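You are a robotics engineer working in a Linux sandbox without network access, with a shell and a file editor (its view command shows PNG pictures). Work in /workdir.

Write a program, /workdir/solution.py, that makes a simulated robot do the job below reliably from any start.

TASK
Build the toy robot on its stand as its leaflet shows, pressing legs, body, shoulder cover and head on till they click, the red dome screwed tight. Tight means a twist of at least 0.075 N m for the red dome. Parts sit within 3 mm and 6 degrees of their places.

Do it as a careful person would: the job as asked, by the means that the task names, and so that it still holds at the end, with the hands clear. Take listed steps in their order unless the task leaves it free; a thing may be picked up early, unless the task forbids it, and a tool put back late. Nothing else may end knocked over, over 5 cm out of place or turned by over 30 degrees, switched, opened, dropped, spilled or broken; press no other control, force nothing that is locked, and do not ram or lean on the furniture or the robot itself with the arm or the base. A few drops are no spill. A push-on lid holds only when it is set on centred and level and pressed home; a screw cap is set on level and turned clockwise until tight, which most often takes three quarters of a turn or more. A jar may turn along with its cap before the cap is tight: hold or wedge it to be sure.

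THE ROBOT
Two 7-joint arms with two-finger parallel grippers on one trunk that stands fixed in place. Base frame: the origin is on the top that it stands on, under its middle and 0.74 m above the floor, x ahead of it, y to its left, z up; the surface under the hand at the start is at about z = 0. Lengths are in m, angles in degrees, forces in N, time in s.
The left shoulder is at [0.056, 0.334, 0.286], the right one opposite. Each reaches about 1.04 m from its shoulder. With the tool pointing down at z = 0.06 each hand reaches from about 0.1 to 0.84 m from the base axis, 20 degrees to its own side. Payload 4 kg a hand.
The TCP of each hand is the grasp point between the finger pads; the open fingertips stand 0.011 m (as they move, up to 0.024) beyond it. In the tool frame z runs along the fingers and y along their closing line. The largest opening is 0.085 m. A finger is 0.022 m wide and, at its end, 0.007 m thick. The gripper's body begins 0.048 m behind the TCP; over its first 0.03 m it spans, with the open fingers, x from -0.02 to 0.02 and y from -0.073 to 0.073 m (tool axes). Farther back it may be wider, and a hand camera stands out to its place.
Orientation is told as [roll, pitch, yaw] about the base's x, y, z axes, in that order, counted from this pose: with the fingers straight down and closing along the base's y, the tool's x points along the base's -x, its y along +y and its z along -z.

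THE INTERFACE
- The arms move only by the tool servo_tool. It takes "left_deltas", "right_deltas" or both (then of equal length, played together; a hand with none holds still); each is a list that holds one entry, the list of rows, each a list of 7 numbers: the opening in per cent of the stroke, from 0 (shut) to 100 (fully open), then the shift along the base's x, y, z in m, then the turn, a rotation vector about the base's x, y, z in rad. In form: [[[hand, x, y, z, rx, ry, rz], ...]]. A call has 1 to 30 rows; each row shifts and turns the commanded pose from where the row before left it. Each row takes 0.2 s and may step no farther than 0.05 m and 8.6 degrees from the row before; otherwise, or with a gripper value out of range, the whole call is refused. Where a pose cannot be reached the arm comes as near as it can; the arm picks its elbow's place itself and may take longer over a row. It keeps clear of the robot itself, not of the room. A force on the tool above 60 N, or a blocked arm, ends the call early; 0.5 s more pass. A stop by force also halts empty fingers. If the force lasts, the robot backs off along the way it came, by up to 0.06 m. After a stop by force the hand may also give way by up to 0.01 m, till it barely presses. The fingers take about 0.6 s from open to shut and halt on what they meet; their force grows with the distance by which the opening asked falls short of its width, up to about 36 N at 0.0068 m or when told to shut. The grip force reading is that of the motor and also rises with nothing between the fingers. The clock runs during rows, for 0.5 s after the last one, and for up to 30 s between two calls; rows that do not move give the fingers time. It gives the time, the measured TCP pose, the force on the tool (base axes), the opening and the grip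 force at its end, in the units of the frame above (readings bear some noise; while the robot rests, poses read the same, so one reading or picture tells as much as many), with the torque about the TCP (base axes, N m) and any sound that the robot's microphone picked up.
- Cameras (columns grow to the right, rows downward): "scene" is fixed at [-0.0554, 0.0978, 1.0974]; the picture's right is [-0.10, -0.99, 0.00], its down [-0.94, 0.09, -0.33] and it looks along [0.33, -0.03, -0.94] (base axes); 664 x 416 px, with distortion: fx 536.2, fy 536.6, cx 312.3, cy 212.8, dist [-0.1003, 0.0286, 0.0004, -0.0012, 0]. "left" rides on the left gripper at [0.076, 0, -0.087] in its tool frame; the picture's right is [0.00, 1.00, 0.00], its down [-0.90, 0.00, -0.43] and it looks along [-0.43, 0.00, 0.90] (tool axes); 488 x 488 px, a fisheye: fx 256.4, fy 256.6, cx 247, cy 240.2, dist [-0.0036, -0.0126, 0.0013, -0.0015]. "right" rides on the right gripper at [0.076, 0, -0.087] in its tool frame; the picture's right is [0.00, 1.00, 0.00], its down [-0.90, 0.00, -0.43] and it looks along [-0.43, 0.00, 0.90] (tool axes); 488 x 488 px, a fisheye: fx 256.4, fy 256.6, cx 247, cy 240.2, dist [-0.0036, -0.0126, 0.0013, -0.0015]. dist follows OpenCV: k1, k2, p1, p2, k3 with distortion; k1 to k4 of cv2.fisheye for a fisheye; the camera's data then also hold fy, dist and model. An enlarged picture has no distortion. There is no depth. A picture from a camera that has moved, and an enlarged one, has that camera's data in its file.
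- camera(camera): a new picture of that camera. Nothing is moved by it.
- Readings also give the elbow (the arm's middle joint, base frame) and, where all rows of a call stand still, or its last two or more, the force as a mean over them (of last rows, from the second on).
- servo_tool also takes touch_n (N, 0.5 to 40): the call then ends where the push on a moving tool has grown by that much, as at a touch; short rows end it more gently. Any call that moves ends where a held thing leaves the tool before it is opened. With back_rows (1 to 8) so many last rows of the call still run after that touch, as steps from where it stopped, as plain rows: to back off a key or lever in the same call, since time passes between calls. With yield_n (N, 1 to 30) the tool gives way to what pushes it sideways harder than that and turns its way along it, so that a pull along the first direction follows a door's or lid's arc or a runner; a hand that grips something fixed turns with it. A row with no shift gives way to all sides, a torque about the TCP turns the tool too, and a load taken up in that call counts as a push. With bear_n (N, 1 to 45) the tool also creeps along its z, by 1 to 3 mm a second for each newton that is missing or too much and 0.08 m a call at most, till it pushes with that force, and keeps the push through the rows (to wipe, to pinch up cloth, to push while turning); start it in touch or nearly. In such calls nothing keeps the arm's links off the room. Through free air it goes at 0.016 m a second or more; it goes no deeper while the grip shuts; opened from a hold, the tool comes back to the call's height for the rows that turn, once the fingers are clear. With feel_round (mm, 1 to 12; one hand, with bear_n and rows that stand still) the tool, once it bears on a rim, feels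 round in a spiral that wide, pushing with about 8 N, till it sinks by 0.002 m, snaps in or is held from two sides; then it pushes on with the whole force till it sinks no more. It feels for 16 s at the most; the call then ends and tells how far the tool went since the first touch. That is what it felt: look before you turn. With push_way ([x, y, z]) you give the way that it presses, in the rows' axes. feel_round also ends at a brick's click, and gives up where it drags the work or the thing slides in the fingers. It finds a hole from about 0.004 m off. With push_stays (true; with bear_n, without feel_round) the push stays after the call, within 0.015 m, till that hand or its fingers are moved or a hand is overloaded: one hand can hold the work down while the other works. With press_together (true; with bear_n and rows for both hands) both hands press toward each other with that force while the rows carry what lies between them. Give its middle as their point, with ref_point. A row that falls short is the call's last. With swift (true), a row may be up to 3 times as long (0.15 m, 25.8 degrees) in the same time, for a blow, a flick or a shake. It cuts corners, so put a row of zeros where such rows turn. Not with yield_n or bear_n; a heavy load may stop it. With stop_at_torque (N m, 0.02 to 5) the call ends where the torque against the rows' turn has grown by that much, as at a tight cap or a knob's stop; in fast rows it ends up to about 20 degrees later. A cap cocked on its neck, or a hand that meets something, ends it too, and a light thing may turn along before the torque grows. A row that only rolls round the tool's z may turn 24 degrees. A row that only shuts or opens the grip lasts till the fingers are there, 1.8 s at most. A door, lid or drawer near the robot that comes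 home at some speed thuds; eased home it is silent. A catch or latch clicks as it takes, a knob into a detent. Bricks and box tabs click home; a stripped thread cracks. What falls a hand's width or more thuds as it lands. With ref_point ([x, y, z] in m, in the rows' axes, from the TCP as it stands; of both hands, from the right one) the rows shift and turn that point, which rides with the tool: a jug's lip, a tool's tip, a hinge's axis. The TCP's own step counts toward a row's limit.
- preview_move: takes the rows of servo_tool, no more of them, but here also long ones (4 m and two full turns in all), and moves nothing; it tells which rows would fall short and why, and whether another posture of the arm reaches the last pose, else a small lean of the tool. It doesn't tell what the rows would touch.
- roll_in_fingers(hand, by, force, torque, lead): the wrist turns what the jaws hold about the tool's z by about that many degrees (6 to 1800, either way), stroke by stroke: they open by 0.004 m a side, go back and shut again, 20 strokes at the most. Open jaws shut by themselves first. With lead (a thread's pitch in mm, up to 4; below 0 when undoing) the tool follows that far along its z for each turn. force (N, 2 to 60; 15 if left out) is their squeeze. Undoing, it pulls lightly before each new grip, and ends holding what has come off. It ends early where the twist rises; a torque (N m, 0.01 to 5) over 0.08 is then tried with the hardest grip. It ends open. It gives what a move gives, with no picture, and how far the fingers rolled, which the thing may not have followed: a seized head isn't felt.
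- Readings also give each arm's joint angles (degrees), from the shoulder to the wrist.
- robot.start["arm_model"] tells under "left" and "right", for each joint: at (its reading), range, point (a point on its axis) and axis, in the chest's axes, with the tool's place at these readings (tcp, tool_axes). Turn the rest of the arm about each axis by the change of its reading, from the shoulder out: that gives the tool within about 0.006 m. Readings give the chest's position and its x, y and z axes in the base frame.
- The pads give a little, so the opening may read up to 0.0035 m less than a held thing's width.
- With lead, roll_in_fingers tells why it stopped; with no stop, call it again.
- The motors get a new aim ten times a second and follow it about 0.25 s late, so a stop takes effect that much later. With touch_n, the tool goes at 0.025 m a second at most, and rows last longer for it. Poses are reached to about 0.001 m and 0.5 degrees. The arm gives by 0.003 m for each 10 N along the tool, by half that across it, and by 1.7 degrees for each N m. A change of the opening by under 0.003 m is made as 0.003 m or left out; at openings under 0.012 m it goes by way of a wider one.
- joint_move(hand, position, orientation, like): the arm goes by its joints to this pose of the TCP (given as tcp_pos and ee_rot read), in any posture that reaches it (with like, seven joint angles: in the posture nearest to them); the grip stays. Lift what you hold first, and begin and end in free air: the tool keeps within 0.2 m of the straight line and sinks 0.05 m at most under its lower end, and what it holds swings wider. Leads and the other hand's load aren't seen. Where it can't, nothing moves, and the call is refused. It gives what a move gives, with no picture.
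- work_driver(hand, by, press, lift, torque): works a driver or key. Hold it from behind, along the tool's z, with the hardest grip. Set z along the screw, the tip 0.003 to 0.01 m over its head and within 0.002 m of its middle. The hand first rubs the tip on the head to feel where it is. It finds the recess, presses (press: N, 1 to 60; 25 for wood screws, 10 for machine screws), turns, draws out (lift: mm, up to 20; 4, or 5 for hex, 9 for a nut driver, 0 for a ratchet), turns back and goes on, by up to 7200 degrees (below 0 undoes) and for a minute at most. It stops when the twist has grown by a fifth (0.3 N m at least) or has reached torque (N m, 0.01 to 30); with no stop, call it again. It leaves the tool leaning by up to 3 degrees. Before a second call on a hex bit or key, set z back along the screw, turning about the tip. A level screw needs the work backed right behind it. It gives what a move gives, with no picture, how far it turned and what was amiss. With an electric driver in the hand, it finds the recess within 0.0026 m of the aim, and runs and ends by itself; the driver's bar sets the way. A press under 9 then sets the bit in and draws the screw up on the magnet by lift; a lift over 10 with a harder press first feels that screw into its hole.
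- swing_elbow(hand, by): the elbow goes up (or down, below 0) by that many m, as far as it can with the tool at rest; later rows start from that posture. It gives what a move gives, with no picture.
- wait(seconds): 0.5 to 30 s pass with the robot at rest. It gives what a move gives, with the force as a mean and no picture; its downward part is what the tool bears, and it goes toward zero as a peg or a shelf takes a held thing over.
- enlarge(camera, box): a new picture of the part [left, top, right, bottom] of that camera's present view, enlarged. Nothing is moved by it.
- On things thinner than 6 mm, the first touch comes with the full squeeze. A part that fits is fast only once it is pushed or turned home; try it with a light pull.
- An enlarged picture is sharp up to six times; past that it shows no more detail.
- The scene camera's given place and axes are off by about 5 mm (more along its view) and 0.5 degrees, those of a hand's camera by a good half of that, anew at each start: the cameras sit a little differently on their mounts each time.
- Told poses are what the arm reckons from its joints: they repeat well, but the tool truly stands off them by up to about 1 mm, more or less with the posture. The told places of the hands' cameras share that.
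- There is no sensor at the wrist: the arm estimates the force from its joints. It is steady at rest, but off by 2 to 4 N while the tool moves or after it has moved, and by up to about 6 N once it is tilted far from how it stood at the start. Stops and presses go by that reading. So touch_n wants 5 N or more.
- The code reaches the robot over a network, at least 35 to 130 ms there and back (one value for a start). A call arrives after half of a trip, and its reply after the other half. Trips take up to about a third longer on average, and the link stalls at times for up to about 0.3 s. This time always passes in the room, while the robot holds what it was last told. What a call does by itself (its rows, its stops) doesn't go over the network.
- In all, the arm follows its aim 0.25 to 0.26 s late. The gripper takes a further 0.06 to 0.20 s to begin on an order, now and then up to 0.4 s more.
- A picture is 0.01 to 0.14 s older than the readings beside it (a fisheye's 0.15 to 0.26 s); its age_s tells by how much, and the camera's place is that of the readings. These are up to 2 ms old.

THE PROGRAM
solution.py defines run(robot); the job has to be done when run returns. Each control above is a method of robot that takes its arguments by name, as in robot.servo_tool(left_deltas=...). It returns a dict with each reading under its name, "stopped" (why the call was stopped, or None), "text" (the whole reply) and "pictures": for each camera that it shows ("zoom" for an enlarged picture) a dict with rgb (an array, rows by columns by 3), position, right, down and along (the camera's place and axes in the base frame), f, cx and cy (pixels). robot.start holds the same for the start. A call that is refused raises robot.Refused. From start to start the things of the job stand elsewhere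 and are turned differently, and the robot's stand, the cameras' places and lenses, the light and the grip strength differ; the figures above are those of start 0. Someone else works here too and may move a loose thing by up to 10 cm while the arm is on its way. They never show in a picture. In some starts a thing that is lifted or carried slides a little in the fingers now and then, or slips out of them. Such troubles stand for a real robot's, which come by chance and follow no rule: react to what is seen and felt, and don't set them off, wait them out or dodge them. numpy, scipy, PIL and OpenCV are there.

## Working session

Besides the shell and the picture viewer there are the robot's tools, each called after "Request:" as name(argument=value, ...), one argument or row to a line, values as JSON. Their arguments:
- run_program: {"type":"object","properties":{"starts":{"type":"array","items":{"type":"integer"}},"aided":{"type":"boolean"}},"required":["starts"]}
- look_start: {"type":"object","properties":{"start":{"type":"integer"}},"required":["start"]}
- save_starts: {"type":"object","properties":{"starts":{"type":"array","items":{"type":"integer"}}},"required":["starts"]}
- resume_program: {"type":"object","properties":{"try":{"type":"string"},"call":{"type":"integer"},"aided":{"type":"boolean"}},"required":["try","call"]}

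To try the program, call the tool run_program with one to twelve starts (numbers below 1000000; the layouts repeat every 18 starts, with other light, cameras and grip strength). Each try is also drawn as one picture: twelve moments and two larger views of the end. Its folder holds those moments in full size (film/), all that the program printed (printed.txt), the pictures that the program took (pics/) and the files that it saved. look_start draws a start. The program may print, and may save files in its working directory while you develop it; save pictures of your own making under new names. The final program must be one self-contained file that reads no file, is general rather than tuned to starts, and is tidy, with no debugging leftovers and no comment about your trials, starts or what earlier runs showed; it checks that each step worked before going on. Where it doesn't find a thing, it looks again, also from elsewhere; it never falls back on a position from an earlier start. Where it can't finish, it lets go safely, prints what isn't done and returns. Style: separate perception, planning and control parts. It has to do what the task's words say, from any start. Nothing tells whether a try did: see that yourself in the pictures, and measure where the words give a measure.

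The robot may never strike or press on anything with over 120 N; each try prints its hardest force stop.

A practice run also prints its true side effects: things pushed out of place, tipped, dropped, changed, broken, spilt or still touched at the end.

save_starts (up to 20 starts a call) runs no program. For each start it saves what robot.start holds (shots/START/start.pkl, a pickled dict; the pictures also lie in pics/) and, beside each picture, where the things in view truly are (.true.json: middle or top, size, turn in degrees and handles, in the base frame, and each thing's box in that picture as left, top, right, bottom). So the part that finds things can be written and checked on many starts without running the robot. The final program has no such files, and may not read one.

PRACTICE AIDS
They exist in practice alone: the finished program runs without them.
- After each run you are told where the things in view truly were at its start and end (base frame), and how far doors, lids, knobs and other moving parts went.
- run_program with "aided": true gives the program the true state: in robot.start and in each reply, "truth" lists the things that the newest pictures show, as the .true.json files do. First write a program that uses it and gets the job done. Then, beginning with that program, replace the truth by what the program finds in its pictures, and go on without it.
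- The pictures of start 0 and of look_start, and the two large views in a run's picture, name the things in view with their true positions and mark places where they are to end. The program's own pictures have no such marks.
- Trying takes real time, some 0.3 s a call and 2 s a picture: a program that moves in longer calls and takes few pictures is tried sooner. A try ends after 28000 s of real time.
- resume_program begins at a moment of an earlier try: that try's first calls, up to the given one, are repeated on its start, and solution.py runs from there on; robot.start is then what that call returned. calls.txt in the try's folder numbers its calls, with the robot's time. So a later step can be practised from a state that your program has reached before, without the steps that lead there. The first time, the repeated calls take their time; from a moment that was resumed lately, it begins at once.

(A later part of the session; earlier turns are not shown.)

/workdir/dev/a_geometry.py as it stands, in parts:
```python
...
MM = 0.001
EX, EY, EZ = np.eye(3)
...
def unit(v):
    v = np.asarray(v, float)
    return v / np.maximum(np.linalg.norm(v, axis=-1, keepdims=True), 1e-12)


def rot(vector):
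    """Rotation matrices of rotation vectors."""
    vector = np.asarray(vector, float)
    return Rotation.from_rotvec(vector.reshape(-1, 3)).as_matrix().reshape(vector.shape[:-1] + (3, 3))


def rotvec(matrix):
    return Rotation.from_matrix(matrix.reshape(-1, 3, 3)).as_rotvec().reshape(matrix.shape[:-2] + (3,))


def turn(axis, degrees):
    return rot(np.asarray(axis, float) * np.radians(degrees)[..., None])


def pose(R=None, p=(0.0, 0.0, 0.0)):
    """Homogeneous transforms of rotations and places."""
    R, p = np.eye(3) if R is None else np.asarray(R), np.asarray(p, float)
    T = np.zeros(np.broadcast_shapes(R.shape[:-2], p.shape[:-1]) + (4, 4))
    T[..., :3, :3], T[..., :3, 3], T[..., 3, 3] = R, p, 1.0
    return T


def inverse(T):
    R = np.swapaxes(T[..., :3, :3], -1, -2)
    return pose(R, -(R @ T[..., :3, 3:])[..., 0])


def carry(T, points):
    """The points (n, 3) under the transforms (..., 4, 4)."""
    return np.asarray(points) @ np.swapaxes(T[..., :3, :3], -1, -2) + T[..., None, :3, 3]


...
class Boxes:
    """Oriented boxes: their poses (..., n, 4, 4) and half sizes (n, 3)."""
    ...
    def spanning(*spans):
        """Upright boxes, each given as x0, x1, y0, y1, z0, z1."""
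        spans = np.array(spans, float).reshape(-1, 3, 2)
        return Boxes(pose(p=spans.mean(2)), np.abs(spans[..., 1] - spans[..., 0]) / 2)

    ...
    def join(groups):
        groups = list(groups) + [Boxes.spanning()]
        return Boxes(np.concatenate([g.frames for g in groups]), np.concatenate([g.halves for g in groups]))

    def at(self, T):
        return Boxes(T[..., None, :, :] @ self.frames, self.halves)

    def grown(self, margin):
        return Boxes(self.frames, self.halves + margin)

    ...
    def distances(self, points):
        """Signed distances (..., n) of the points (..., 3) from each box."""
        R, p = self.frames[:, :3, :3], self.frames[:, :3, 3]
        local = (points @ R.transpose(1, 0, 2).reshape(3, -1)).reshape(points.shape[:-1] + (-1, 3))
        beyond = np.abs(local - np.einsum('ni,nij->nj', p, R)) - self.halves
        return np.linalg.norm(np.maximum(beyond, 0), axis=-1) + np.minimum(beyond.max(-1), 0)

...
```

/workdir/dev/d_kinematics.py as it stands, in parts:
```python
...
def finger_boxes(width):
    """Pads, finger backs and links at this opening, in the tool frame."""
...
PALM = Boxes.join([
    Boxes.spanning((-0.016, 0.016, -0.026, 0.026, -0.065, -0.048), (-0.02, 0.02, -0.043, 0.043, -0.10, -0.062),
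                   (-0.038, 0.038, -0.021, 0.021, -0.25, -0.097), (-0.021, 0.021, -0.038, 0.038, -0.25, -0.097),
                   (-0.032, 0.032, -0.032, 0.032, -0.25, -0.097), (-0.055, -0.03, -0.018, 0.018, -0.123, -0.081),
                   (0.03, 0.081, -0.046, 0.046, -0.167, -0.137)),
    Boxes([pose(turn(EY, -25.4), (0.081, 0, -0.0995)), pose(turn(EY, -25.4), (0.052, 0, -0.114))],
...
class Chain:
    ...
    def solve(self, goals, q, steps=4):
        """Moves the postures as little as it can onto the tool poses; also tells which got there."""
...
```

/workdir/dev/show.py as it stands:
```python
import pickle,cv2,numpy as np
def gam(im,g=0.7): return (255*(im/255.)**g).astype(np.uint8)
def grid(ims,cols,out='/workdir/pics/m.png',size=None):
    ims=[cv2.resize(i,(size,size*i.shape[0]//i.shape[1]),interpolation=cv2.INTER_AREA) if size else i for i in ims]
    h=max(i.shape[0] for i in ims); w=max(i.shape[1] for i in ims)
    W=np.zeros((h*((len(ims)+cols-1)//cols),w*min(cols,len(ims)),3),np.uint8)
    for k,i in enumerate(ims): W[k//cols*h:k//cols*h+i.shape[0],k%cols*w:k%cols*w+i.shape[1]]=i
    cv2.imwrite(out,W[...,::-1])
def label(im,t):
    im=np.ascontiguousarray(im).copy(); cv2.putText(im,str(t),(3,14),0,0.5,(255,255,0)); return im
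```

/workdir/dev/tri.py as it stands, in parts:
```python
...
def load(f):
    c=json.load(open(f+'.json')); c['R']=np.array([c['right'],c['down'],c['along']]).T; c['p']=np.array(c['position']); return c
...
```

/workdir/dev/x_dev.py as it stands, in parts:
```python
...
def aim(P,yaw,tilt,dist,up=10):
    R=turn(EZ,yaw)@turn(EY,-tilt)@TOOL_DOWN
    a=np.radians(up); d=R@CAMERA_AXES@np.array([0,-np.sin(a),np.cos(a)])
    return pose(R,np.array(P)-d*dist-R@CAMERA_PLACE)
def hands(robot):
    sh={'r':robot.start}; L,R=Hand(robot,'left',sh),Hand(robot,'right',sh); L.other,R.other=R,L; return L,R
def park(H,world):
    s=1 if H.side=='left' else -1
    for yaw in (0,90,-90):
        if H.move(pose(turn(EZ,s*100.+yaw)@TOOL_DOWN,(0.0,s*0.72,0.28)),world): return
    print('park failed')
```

View /workdir/pics/m.png

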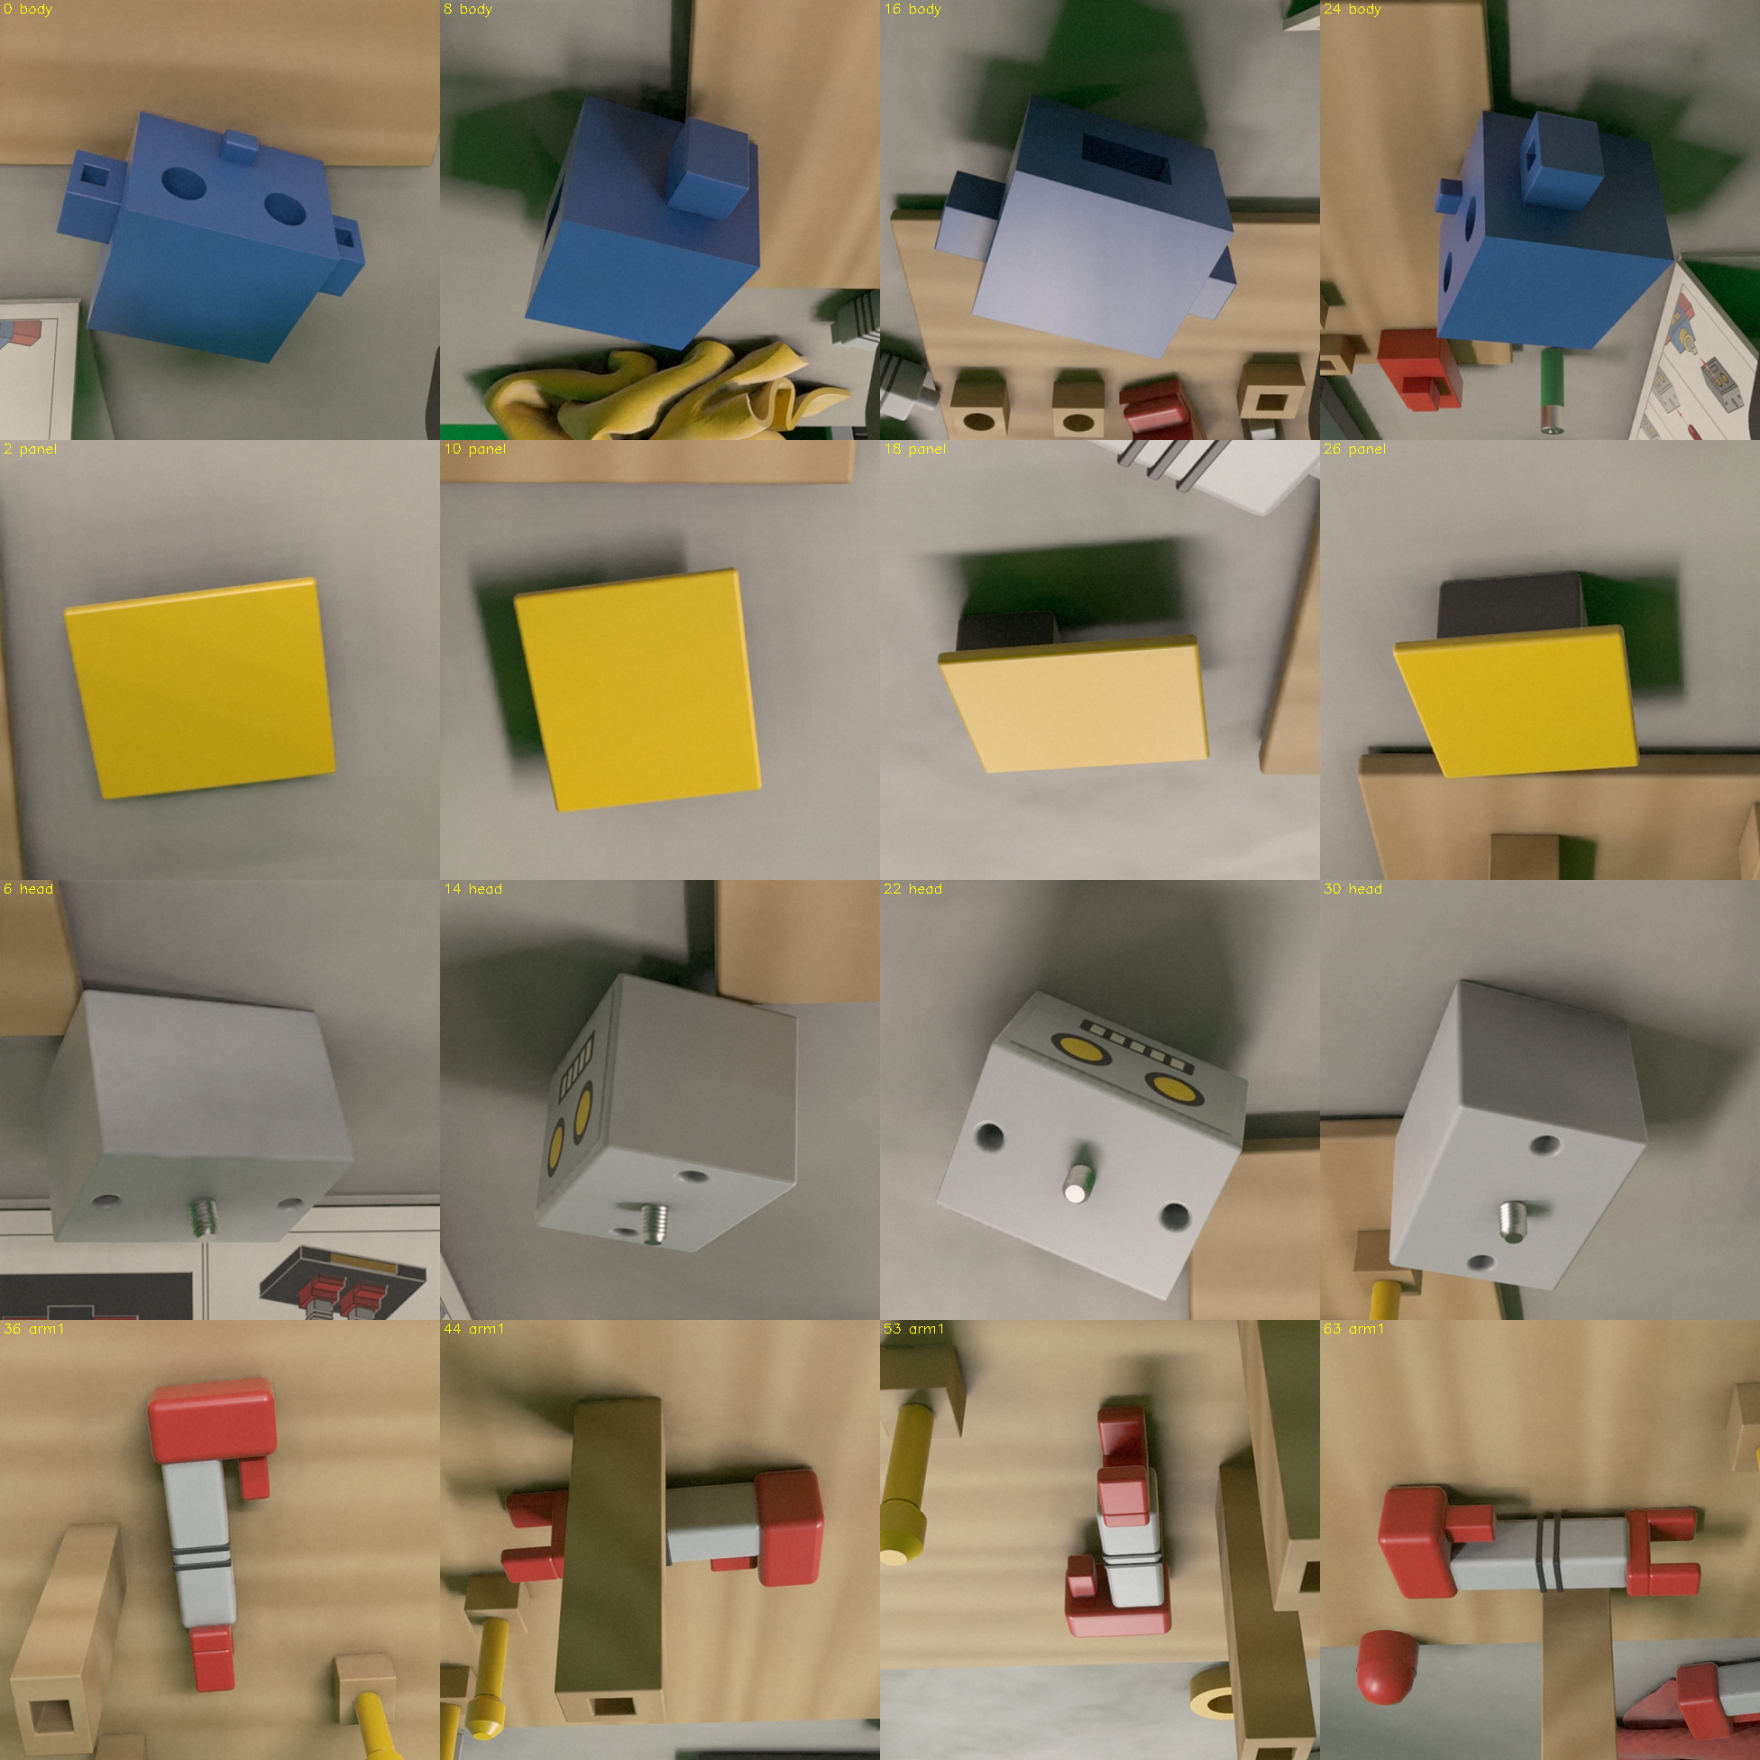

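View /workdir/pics/m2.png

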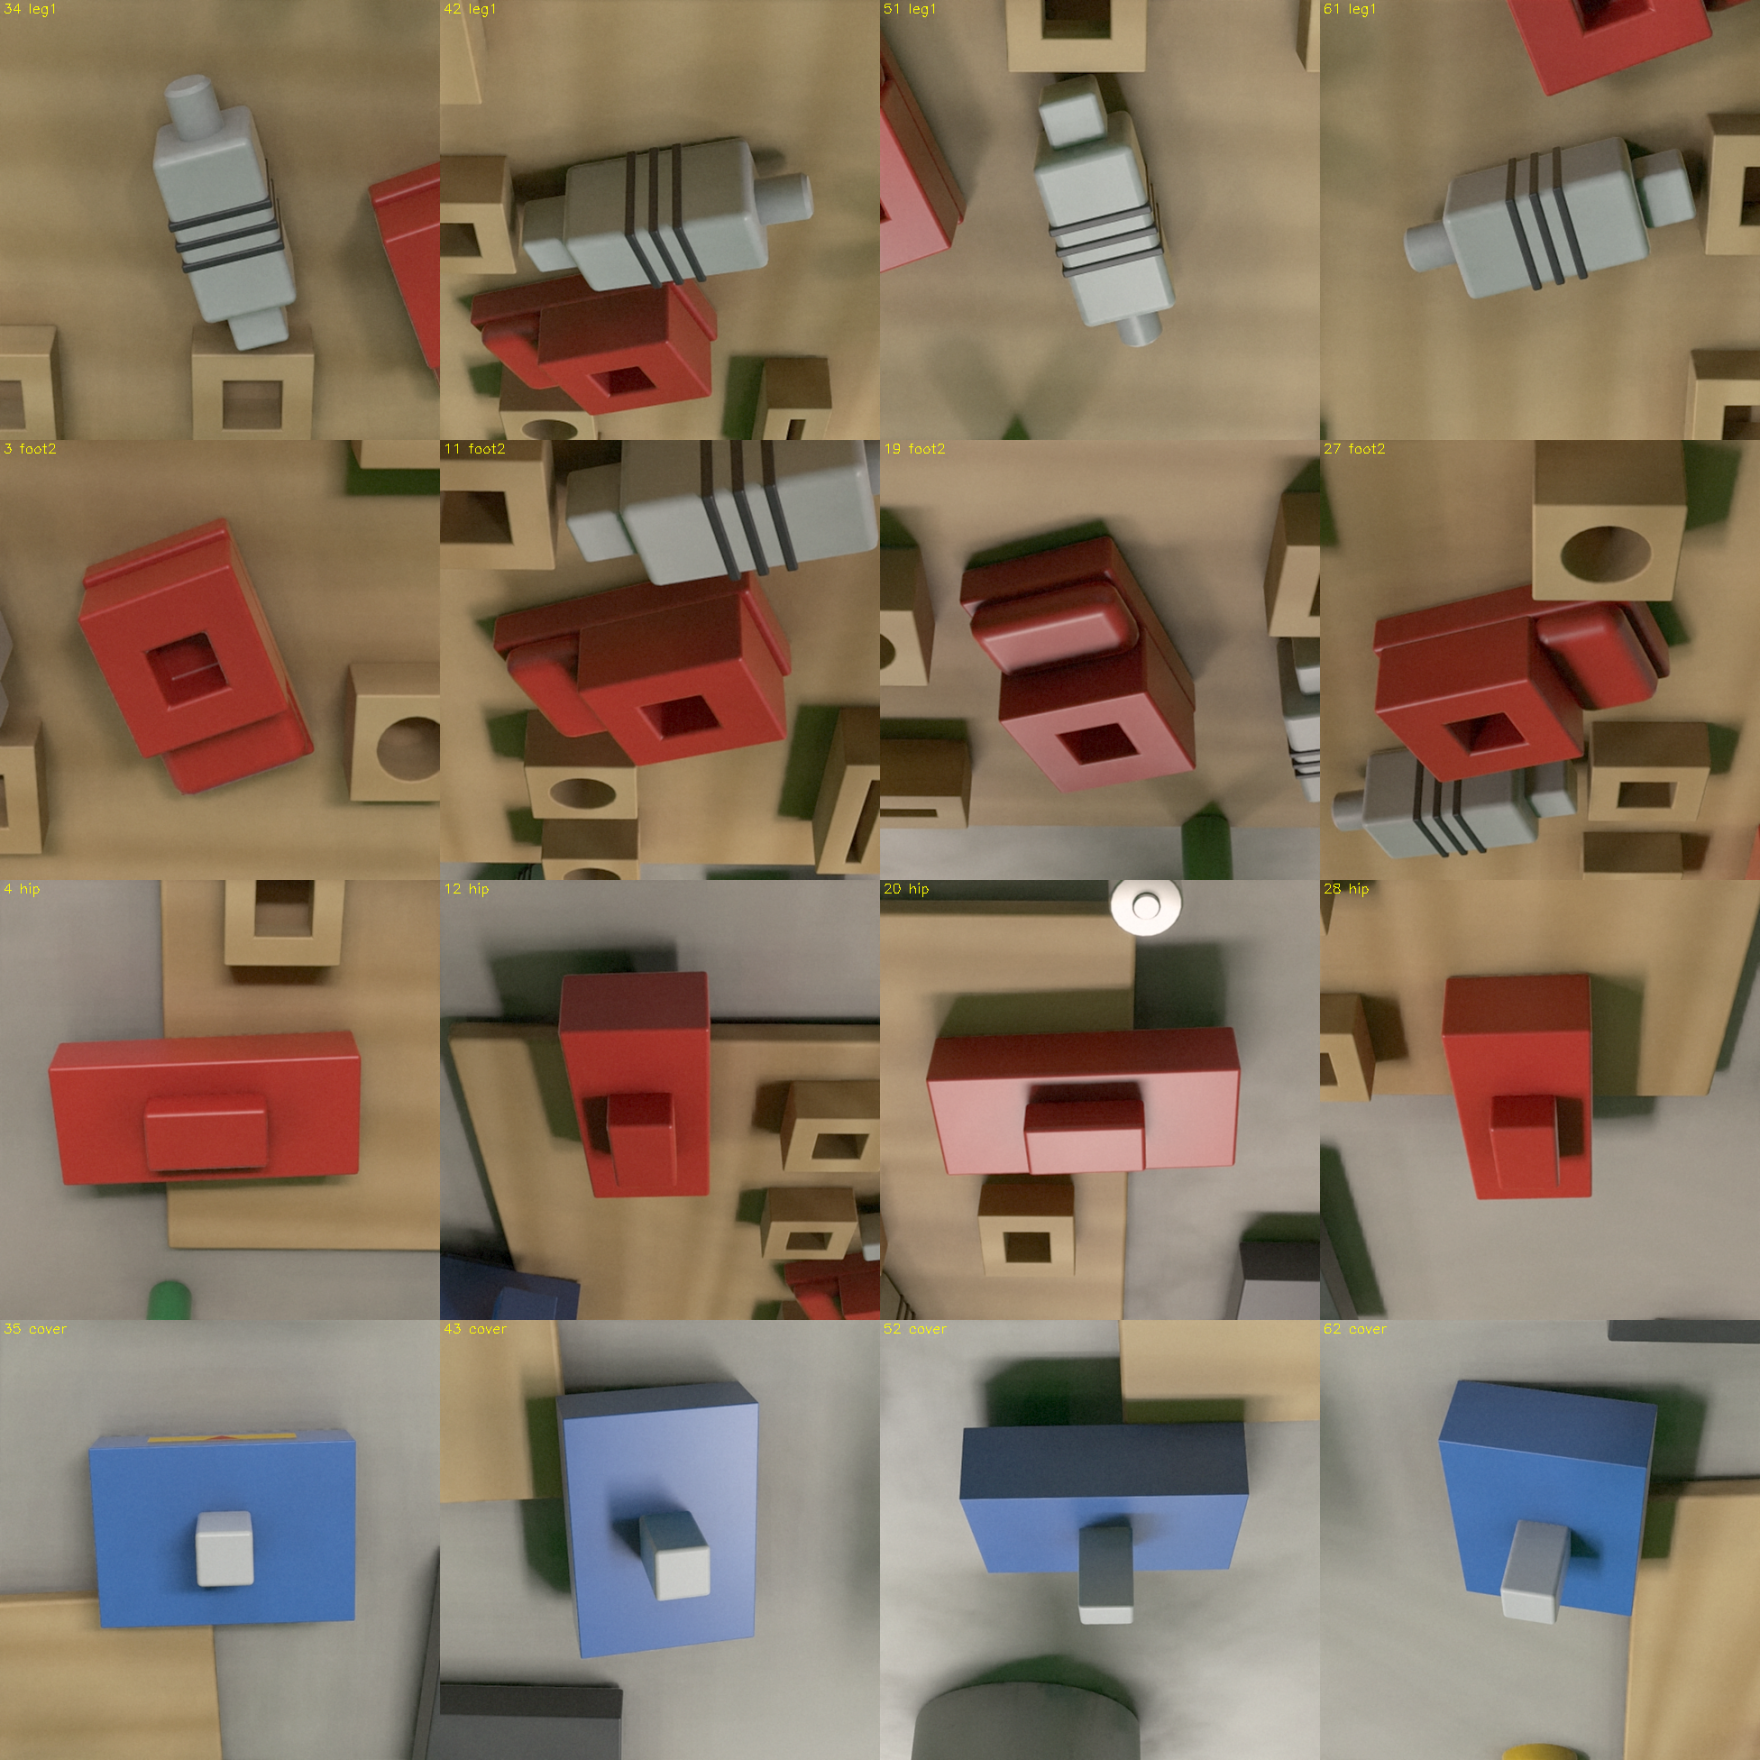

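```bash
cd /workdir
python3 - <<'E'
import sys; sys.path.insert(0,'/workdir/dev')
from show import *
D=pickle.load(open('/workdir/runs/006_start0/out.pkl','rb'))
ims=[]
for n,c in (('bat1',2),('ant',2),('dome',2),('collar',1),('stand',1)):
    ims+=[label(gam(d['rgb']),f"{k} {n}") for k,d in enumerate(D) if d['name']==n][-c:]
grid(ims,4,size=400)
E
```

```text
(no output)
```

View /workdir/pics/m.png

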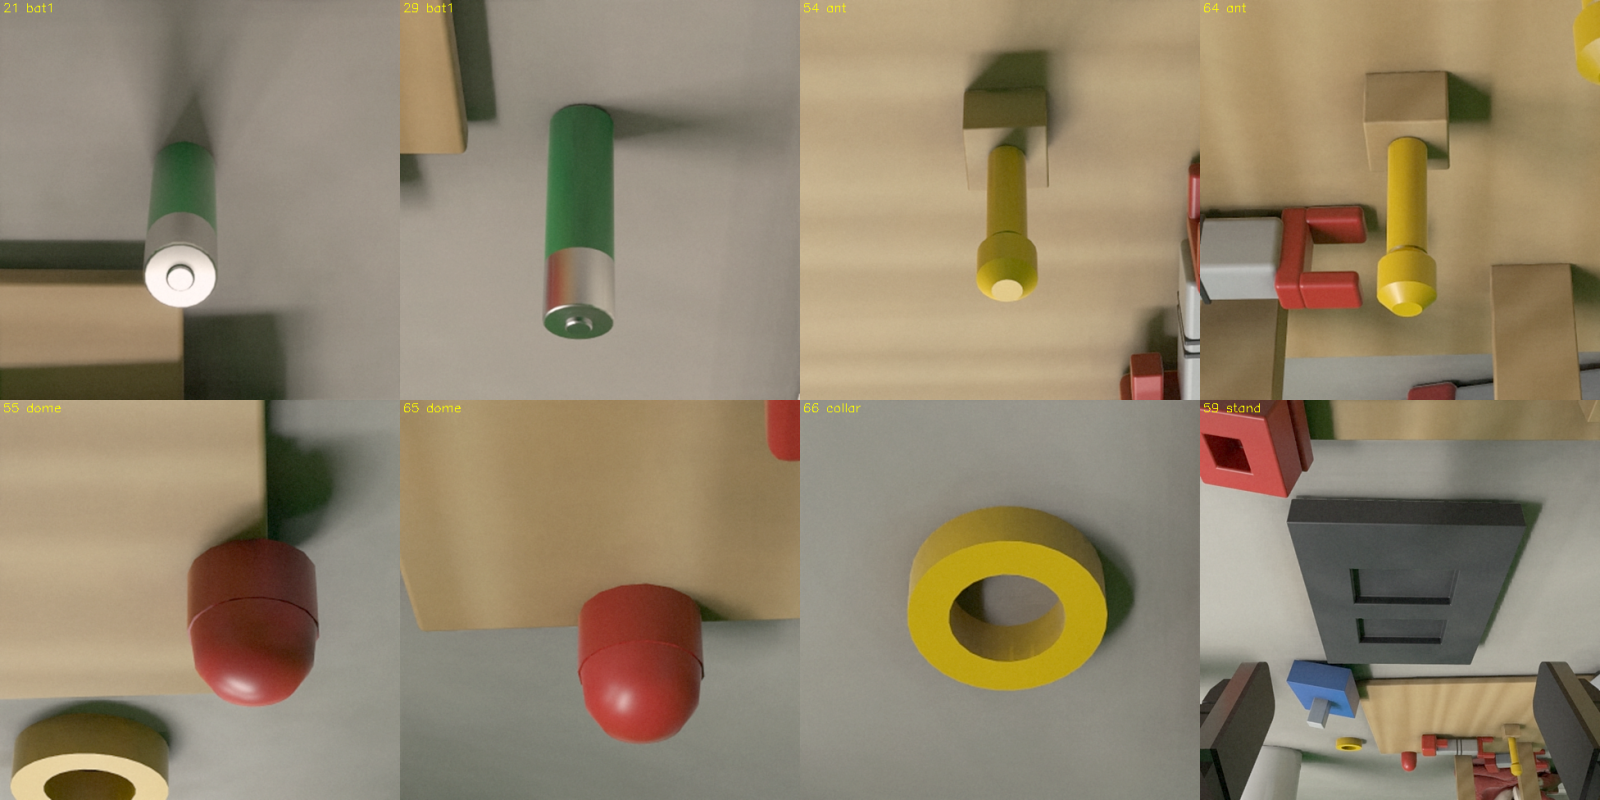

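```bash
cd /workdir; cat > dev/b_shapes.py <<'E'


# ======================================================================================================================
# The toy's parts: x runs across the toy, its front faces -y, z is up; the drawings are in millimetres
# ======================================================================================================================

RED, BLUE, YELLOW, GREEN, GREY, DARK, WOOD, ANY = range(8)
SLABS = unit([(1, 0, 0), (0, 1, 0), (0, 0, 1), (1, 1, 0), (1, -1, 0)])


class Piece:
    """A block or an upright cylinder with rounded edges, or the outline of a hole or print on a face."""

    def __init__(self, x, y, z, colour, bevel=0.0, circular=False, face=None):
        spans = np.array([v if np.ndim(v) else (-v / 2, v / 2) for v in (x, y, z)], float) * MM
        self.centre, self.half = spans.mean(1), np.abs(spans[:, 1] - spans[:, 0]) / 2
        self.colour, self.bevel, self.circular = colour, bevel * MM, circular
        self.face = None if face is None else np.array(face, float)

    def edges(self, step):
        """Rows of: place, tangent, the two normals, the rounding's radius and whether a crease shows."""
        c, h, rows = self.centre, self.half, []
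        normal = 2 if self.face is None else int(np.argmax(np.abs(self.face)))
        eye, r = np.eye(3), self.bevel
        if self.circular:
            u, v = (normal + 1) % 3, (normal + 2) % 3
            for a in np.linspace(0, 2 * np.pi, max(int(2 * np.pi * h[u] / step), 12), endpoint=False):
                out, along = np.cos(a) * eye[u] + np.sin(a) * eye[v], np.cos(a) * eye[v] - np.sin(a) * eye[u]
                if self.face is not None:
                    rows.append((c + out * h[u], along, self.face, -out, 0.0, True))
                    continue
                for s, bevel in ((1, r), (-1, min(r, 0.5 * MM))):
                    rows.append((c + out * (h[0] - bevel) + s * EZ * (h[2] - bevel), along, s * EZ, out, bevel,
                                 bevel < 2 * MM))
        for axis in range(3):
            u, v = (axis + 1) % 3, (axis + 2) % 3
            length = h[axis] - max(r, 0.3 * MM)
            count = max(int(round(2 * length / step)), 1)
            places = c + ((np.arange(count) + 0.5) * 2 / count - 1)[:, None] * length * eye[axis]
            for su, sv in itertools.product((-1, 1), repeat=2):
                a, b = su * eye[u], sv * eye[v]
                if self.face is not None:
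                    if not self.circular and axis != normal and (a + b) @ self.face > 0:
                        out = a + b - self.face
                        rows += [(p + out * h, eye[axis], self.face, -out, 0.0, True) for p in places]
                elif not self.circular:
                    rows += [(p + a * (h[u] - r) + b * (h[v] - r), eye[axis], a, b, r, True) for p in places]
                elif axis == 2 and length > 0:
                    rows += [(p, EZ, a, b, h[0], False) for p in places]
        return rows

    def patches(self, step):
        """Rows of points on the surface with their normals."""
        rows, eye = [], np.eye(3)
        for axis, s in itertools.product(range(3), (-1, 1)):
            if self.face is not None and self.face[axis] != s:
                continue
            u, v = (axis + 1) % 3, (axis + 2) % 3
            counts = [max(int(round(2 * self.half[k] / step)), 1) for k in (u, v)]
            for a, b in itertools.product(*[((np.arange(n) + 0.5) * 2 / n - 1) * 0.85 for n in counts]):
                p, n = s * eye[axis] + a * eye[u] + b * eye[v], s * eye[axis]
                if self.circular and self.face is None and axis < 2:
                    n = unit(p * (1, 1, 0))
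                    p = n + p * EZ
                elif self.circular and np.hypot(a, b) > 0.8:
                    continue
                rows.append((self.centre + p * self.half, n))
        return rows

    def extents(self):
        diagonal = self.half[0] if self.circular else self.half[:2].sum() / np.sqrt(2) - 0.41 * self.bevel
        return np.r_[self.half, diagonal, diagonal]


def block(x, y, z, colour, bevel=0.5):
    return Piece(x, y, z, colour, bevel)


def post(diameter, z, colour, bevel=0.3, x=0.0, y=0.0):
    return Piece((x - diameter / 2, x + diameter / 2), (y - diameter / 2, y + diameter / 2), z, colour, bevel, True)


def mark(face, x, y, z, colour=ANY, circular=False):
    return Piece(x, y, z, colour, 0.0, circular, face)


def around(middle, size):
    return middle - size / 2, middle + size / 2


class Shape:
    """What a thing looks like and what room it takes."""

    def __init__(self, *pieces, step=2.0):
        self.pieces = pieces
        solids = [p for p in pieces if p.face is None]
        self.boxes = Boxes(pose(p=[p.centre for p in solids]), [p.half for p in solids])
        corners = self.boxes.corners()
        self.low, self.high = corners.min(0), corners.max(0)
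        self.middle, self.size = (self.low + self.high) / 2, np.linalg.norm(self.high - self.low)
        self.slab_middles = np.array([SLABS @ p.centre for p in solids])
        self.slab_halves = np.array([p.extents() for p in solids])
        self.step = step * MM
        owners = [solids.index(p) if p.face is None else -1 for p in pieces]
        self.edges = self.sample_edges(owners)
        self.patches = self.sample_patches(owners)

    def inside(self, points, owner):
        within = (np.abs((points @ SLABS.T)[:, None] - self.slab_middles) < self.slab_halves).all(2)
        return (within & (np.arange(within.shape[1]) != owner[:, None])).any(1)

    def sample_edges(self, owners):
        rows = [row + (owner, k, piece.colour) for k, (piece, owner) in enumerate(zip(self.pieces, owners))
                for row in piece.edges(self.step)]
        names = 'place', 'tangent', 'first', 'second', 'radius', 'crease', 'owner', 'piece', 'colour'
        e = {name: np.array(column) for name, column in zip(names, zip(*rows))}
        corner = e['place'] + e['radius'][:, None] * (e['first'] + e['second'])
        buried = [self.inside(corner + 0.15 * MM * e[a] - (e['radius'][:, None] + 0.15 * MM) * e[b], e['owner'])
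                  for a, b in (('first', 'second'), ('second', 'first'))]
        keep = ~(buried[0] & buried[1])
        return {name: column[keep] for name, column in e.items()}

    def sample_patches(self, owners):
        rows = [row + (owner, piece.colour) for piece, owner in zip(self.pieces, owners)
                for row in piece.patches(2.5 * self.step)]
        p = {name: np.array(column) for name, column in zip(('place', 'normal', 'owner', 'colour'), zip(*rows))}
        keep = ~self.inside(p['place'] + 0.3 * MM * p['normal'], p['owner']) & (p['colour'] != ANY)
        for piece in self.pieces:
            if piece.face is not None:
                keep &= ~((np.abs(p['place'] - piece.centre) < piece.half + 0.5 * MM).all(1) & (p['owner'] >= 0))
        return {name: column[keep] for name, column in p.items()}

    def hides(self, points, owner, eye):
        """Which of its own surface points the shape hides from an eye, all in its own frame."""
        hit = crossed((points @ SLABS.T)[:, None] - self.slab_middles, ((eye - points) @ SLABS.T)[:, None],
                      self.slab_halves)
        return (hit & (np.arange(hit.shape[1]) != owner[:, None])).any(1)


def crossed(starts, ways, halves):
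    """Whether the stretches from the starts along the ways pass through all slabs at once."""
    scale = 1 / np.where(np.abs(ways) < 1e-9, 1e-9, ways)
    middle, reach = -starts * scale, np.abs(halves * scale)
    return np.maximum((middle - reach).max(-1), 0) < np.minimum((middle + reach).min(-1), 1)
E
cat > dev/b_models.py <<'E'


SHAPES = {
    'stand': Shape(block(150, 110, (0, 18), DARK, 0.6),
                   *[mark(EZ, around(x, 34), around(0, 58), (18, 18)) for x in (-24, 24)],
                   mark(-EY, 80, (-55, -55), (2, 16), YELLOW), step=3.5),
    'foot': Shape(block(32, 56, (0, 8), RED, 0.8), block(30, (-10, 26), (8, 24), RED, 0.5),
                  block(28, (-26, -10), (8, 15), RED, 2.5), mark(EZ, 13, around(8, 13), (24, 24))),
    'leg': Shape(block(20, 20, (12, 52), GREY, 1.5), block(12, 12, (0, 12), GREY, 1.0), post(10, (52, 62), GREY, 0.6),
                 *[block(21, 21, around(z, 1.6), DARK, 0.3) for z in (27, 32, 37)]),
    'hip': Shape(block(78, 34, (0, 20), RED, 0.6), block(30, 16, (20, 28), RED, 0.6),
                 *[mark(-EZ, around(x, 11), 11, (0, 0), circular=True) for x in (-24, 24)]),
    'body': Shape(block(70, 50, (0, 64), BLUE, 0.3), block(10, (-22, -14), (64, 70), BLUE, 0.8),
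                  *[block((s * 35, s * 53), 20, (38, 56), BLUE, 0.5) for s in (-1, 1)],
                  *[mark(EZ, around(s * 45, 9), 9, (56, 56)) for s in (-1, 1)],
                  *[mark(EZ, around(s * 18, 15), around(5, 15), (64, 64), circular=True) for s in (-1, 1)],
                  mark(-EZ, 31, 17, (0, 0)), step=2.5),
    'battery': Shape(post(14, (0, 37), GREEN), post(14, (37, 48.5), ANY), post(5, (48.5, 50), ANY), step=1.5),
    'panel': Shape(block(44, (-3, 0), (0, 50), YELLOW, 0.8), block(28, (-18, -3), (26, 46), DARK, 1.0)),
    'cover': Shape(block(70, 50, (0, 20), BLUE, 0.3), block(14, 14, (20, 42), GREY, 0.8),
                   mark(-EY, 40, (-25, -25), (5, 15), YELLOW), step=2.5),
    'arm': Shape(block((-8, 26), 24, (74, 90), RED, 2.5), block(16, 16, (20, 74), GREY, 1.5),
                 block(around(21, 8), 8, (62, 74), RED, 0.8), block(12, 20, (14, 20), RED, 1.0),
                 *[block(12, (s * 4, s * 10), (0, 14), RED, 1.0) for s in (-1, 1)],
                 *[block(17, 17, around(z, 1.6), DARK, 0.3) for z in (42, 46)]),
    'collar': Shape(post(36, (0, 10), YELLOW, 0.2), *[mark(s * EZ, 21, 21, (z, z), circular=True)
                                                     for s, z in ((1, 10), (-1, 0))]),
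    'head': Shape(block(60, 42, (0, 40), GREY, 0.8), post(6, (40, 49), ANY, 0.8),
                  *[mark(EZ, around(x, 6), 6, (40, 40), circular=True) for x in (-22, 22)],
                  *[mark(-EY, around(x, 10), (-21, -21), around(26, 10), YELLOW, True) for x in (-12, 12)],
                  mark(-EY, 30, (-21, -21), (7, 14)), step=2.5),
    'dome': Shape(post(22, (0, 12), RED), post(21, (12, 24), RED, 9.5), step=1.5),
    'antenna': Shape(post(5, (0, 12), YELLOW), post(8, (12, 42), YELLOW), post(12, (42, 52), YELLOW, 3.0), step=1.5),
}
E
cat > dev/c_fit.py <<'E'


# ======================================================================================================================
# Perception: pictures, and the fitting of shapes to their edges
# ======================================================================================================================

class Mount:
    """Where a hand camera truly sits, in the frame of its told place."""

    def __init__(self):
        self.offset = np.eye(4)


class View:
    """An enlarged picture of a hand camera with the hand that hides a part of it."""

    def __init__(self, picture, mount, hand):
        self.rgb, self.mount, self.hand = np.ascontiguousarray(picture['rgb']), mount, hand
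        axes = np.array([picture['right'], picture['down'], picture['along']]).T
        self.told = pose(Rotation.from_matrix(axes).as_matrix(), picture['position'])
        self.f, self.centre = picture['f'], np.array([picture['cx'], picture['cy']])
        self.size = np.array(self.rgb.shape[1::-1])
        self.cache = {}

    @property
    def camera(self):
        return self.told @ self.mount.offset

    @property
    def eye(self):
        return self.camera[:3, 3]

    def project(self, points):
        """The pixels and depths of points."""
        camera = self.camera
        local = (points - camera[:3, 3]) @ camera[:3, :3]
        depth = np.maximum(local[..., 2], 1e-4)
        return self.centre + self.f * local[..., :2] / depth[..., None], depth

    def rays(self, pixels):
        local = np.concatenate([(pixels - self.centre) / self.f, np.ones(pixels.shape[:-1] + (1,))], -1)
        return local @ self.camera[:3, :3].T

    def contains(self, pixels, border=2):
        return ((pixels > border) & (pixels < self.size - 1 - border)).all(-1)

    def blocked(self, points, blockers):
        """Which points the hand or other boxes hide."""
        boxes = Boxes.join([self.hand, blockers])
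        middle = points.mean(0)
        reach = np.linalg.norm(points - middle, axis=1).max()
        near = boxes.distances(np.linspace(middle, self.eye, 25)).min(0) < reach + 0.01
        R, p = boxes.frames[near, :3, :3], boxes.frames[near, :3, 3]
        axes = R.transpose(1, 0, 2).reshape(3, -1)
        starts = (points @ axes).reshape(len(points), -1, 3) - np.einsum('ni,nij->nj', p, R)
        return crossed(starts, ((self.eye - points) @ axes).reshape(len(points), -1, 3), boxes.halves[near]).any(1)

    def tones(self, blur):
        """Lightness and two colour differences on a scale that favours neither light nor shade."""
        if blur not in self.cache:
            level = np.log(cv2.GaussianBlur(self.rgb.astype(np.float32), (0, 0), blur) + 30)
            self.cache[blur] = cv2.transform(level, np.float32([[0.35, 0.45, 0.2], [0.7, -0.7, 0], [0.3, 0.3, -0.6]]))
        return self.cache[blur]


def sample(image, pixels):
    """Bilinear samples of an image at pixels (n, m, 2)."""
    return cv2.remap(image, np.ascontiguousarray(pixels, np.float32), None, cv2.INTER_LINEAR,
                     borderMode=cv2.BORDER_REPLICATE)


class Outline:
    """The edge points of a shape that a view shows when the shape has the pose T."""

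    def __init__(self, shape, T, view, blockers):
        e, eye = shape.edges, carry(inverse(T), [view.eye])[0]
        sight = unit(eye - e['place'])
        first, second = (e['first'] * sight).sum(1), (e['second'] * sight).sum(1)
        printed, rim = e['owner'] < 0, first * second < 0
        keep = np.where(printed, first > 0.2, rim | (e['crease'] & (first > 0.08) & (second > 0.08)))
        out = np.where(rim[:, None], np.abs(second)[:, None] * e['first'] + np.abs(first)[:, None] * e['second'],
                       e['first'] + e['second'])
        out = np.where(printed[:, None], e['first'], unit(out))
        local = e['place'] + e['radius'][:, None] * out
        index = np.nonzero(keep)[0]
        index = index[~shape.hides(local[index] + 0.3 * MM * out[index], e['owner'][index], eye)]
        points = carry(T, local[index])
        pixels, depth = view.project(points)
        ahead = view.project(points + 1e-4 * e['tangent'][index] @ T[:3, :3].T)[0] - pixels
        length = np.linalg.norm(ahead, axis=1) * depth / view.f / 1e-4
        shown = view.contains(pixels) & (length > 0.25)
        self.expected = float(np.minimum(length, 1).sum())
        if shown.any():
            shown[shown] = ~view.blocked(points[shown], blockers)
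        self.view, self.index = view, index[shown]
        self.local, self.points = local[self.index], points[shown]
        self.pixels, self.depth = pixels[shown], depth[shown]
        self.normals = unit(ahead[shown]) @ np.array([[0, 1], [-1, 0]])
        self.rim = (rim & ~printed)[self.index]
        self.vague = np.where(self.rim, 0.0, 0.6 * e['radius'][self.index])
        self.weight = np.minimum(length[shown], 1)

    def __len__(self):
        return len(self.index)

    def steps(self, reach):
        """The strength of steps in tone across each edge point, out to so many pixels, and where they lie."""
        blur = 0.8 if reach < 9 else 1.6
        offsets = np.arange(-int(reach / blur) - 2, int(reach / blur) + 3) * blur
        across = self.pixels[:, None] + offsets[:, None] * self.normals[:, None]
        along = 1.8 * blur * self.normals[:, None, ::-1] * (1, -1)
        before, level, after = (sample(self.view.tones(blur), across + k * along) for k in (-1, 0, 1))
        level = (before + level + after) / 3
        strength = np.linalg.norm(level[:, 2:] - level[:, :-2], axis=2)
        return np.maximum(strength - 0.5 * np.linalg.norm(after - before, axis=2)[:, 1:-1], 0), offsets[1:-1]

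    def match(self, spread):
        """For each edge point the distance to the likeliest edge within about the spread (m), and its quality."""
        scale = self.view.f / np.median(self.depth)
        sigma = np.maximum(np.hypot(spread, self.vague) * scale, 0.9)[:, None]
        strength, offsets = self.steps(min(2.5 * sigma.max(), 45))
        left, middle, right = strength[:, :-2], strength[:, 1:-1], strength[:, 2:]
        peak = (middle > left) & (middle >= right)
        places = offsets[1:-1] + (offsets[1] - offsets[0]) * np.where(
            peak, 0.5 * (right - left) / np.maximum(2 * middle - left - right, 1e-9), 0)
        quality = np.maximum(middle - 0.012, 0)
        quality = peak * quality / (quality + 0.04) * np.exp(-0.5 * (places / sigma) ** 2)
        rows, best = np.arange(len(self)), quality.argmax(1)
        return places[rows, best] * self.depth / self.view.f, quality[rows, best]

    def pulls(self):
        """How far each edge point moves across its edge (m at its depth) for a shift of it in the base frame."""
        lean = (self.normals * (self.pixels - self.view.centre)).sum(1) / self.view.f
        return np.c_[self.normals, -lean] @ self.view.camera[:3, :3].T

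    def equations(self, spread, centre):
        """Weighted rows for a shift and a turn about the centre, with what they should add up to."""
        miss, quality = self.match(spread)
        noise = np.sqrt((0.35 * spread) ** 2 + (0.5 * self.depth / self.view.f) ** 2 + self.vague ** 2 + 1e-4 ** 2)
        weight = np.sqrt(0.3 * quality * self.weight) / noise
        pulls = self.pulls()
        return np.c_[pulls, np.cross(self.points - centre, pulls)] * weight[:, None], miss * weight, weight


def nudged(T, step, centre):
    R = rot(step[3:])
    return pose(R, centre + step[:3] - R @ centre) @ T


def belief(shift, degrees, axes=None):
    """The information of a pose known to so many metres and degrees along the axes."""
    axes = np.eye(3) if axes is None else axes
    information = np.zeros((6, 6))
    information[:3, :3] = axes / np.square(np.ones(3) * shift) @ axes.T
    information[3:, 3:] = axes / np.square(np.radians(np.ones(3) * degrees)) @ axes.T
    return information


def fit(shape, T, views, blockers, spread=0.003, prior=None):
    """Draws the pose T onto the edges in the views; gives the pose and the information that they hold on it."""
    start, prior = T, belief(0.01, 15.0) if prior is None else prior
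    information = np.zeros((6, 6))
    for spread in np.geomspace(spread, 0.00035, 6 + int(spread / 0.0008)):
        centre = carry(T, [shape.middle])[0]
        away = np.r_[carry(start, [shape.middle])[0] - centre, rotvec(start[:3, :3] @ T[:3, :3].T)]
        information, pull = np.zeros((6, 6)), prior @ away
        for outline in (Outline(shape, T, view, blockers) for view in views):
            if len(outline) > 3:
                rows, misses, _ = outline.equations(spread, centre)
                information += rows.T @ rows
                pull += rows.T @ misses
        T = nudged(T, np.linalg.solve(information + prior, pull), centre)
    return T, information
E
cat > dev/devfit.py <<'E'
import sys,pickle,time,json
sys.path.insert(0,'/workdir/dev')
for f in ('a_geometry','b_shapes','b_models','c_fit','d_kinematics'): exec(open(f'/workdir/dev/{f}.py').read())
from show import *
np.set_printoptions(precision=2,suppress=True,linewidth=170)
NONE=Boxes.spanning()
def mkview(d,mounts): return View(d,mounts[d['side']],Boxes.join([finger_boxes(d['width']),Boxes(PALM.frames[:2],PALM.halves[:2])]).grown(0.001).at(d['tool']))
def draw(view,items,blockers=NONE,scale=1):
    im=gam(view.rgb); im=cv2.resize(im,None,fx=scale,fy=scale,interpolation=cv2.INTER_CUBIC)
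    for shape,T in items:
        o=Outline(shape,T,view,blockers)
        if not len(o): continue
        m,q=o.match(0.0005)
        for u,qq in zip(o.pixels,q): cv2.circle(im,tuple(int(x) for x in ((u+.5)*scale-.5)*8),6,(0,255,0) if qq>0.3 else (255,0,255),-1,cv2.LINE_AA,3)
    return im
def score(shape,T,views,blockers=NONE,spread=0.0006):
    a=b=0
    for v in views:
        o=Outline(shape,T,v,blockers)
        if len(o)>3: a+=(o.match(spread)[1]*o.weight).sum(); b+=o.weight.sum()
    return a/max(b,1)
E
cat > /tmp/t.py <<'E'
exec(open('/workdir/dev/devfit.py').read())
D=pickle.load(open('/workdir/runs/006_start0/out.pkl','rb'))
mounts={'left':Mount(),'right':Mount()}
V={}
for d in D:
    if d['name']!='wide': V.setdefault(d['name'],[]).append(mkview(d,mounts))
def P(kind,c,yaw,R=np.eye(3)):
    R=turn(EZ,yaw)@R; return pose(R,np.array(c)-R@SHAPES[kind].middle)
init={'stand':('stand',P('stand',(0.259,0.104,0.009),-91)),'foot2':('foot',P('foot',(0.305,0.355,0.021),111)),'foot1':('foot',P('foot',(0.194,0.225,0.018),-91,turn(EX,13))),
'hip':('hip',P('hip',(0.389,0.227,0.023),-87)),'bat1':('battery',P('battery',(0.464,0.215,0.025),0)),'panel':('panel',P('panel',(0.251,0.517,0.009),-172,turn(EX,90))),
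'arm1':('arm',P('arm',(0.33,-0.204,0.02),-85+180,turn(EX,-88))),'collar':('collar',P('collar',(0.187,-0.258,0.005),0)),'ant':('antenna',P('antenna',(0.387,-0.159,0.037),0)),
'leg1':('leg',P('leg',(0.287,0.299,0.02),11-90,turn(EX,90))),'body':('body',P('body',(0.453,0.392,0.03),-108,turn(EX,86))),'cover':('cover',P('cover',(0.189,-0.034,0.025),-88,turn(EX,11))),
'head':('head',P('head',(0.462,-0.005,0.024),70)),'dome':('dome',P('dome',(0.265,-0.29,0.02),0))}
pickle.dump(init,open('/tmp/init.pkl','wb'))
grid([label(draw(V[n][k],[(SHAPES[kind],T)]),n) for n,(kind,T) in init.items() for k in (0,-1)],6,size=320)
E
python3 /tmp/t.py
```

```text
(no output)
```

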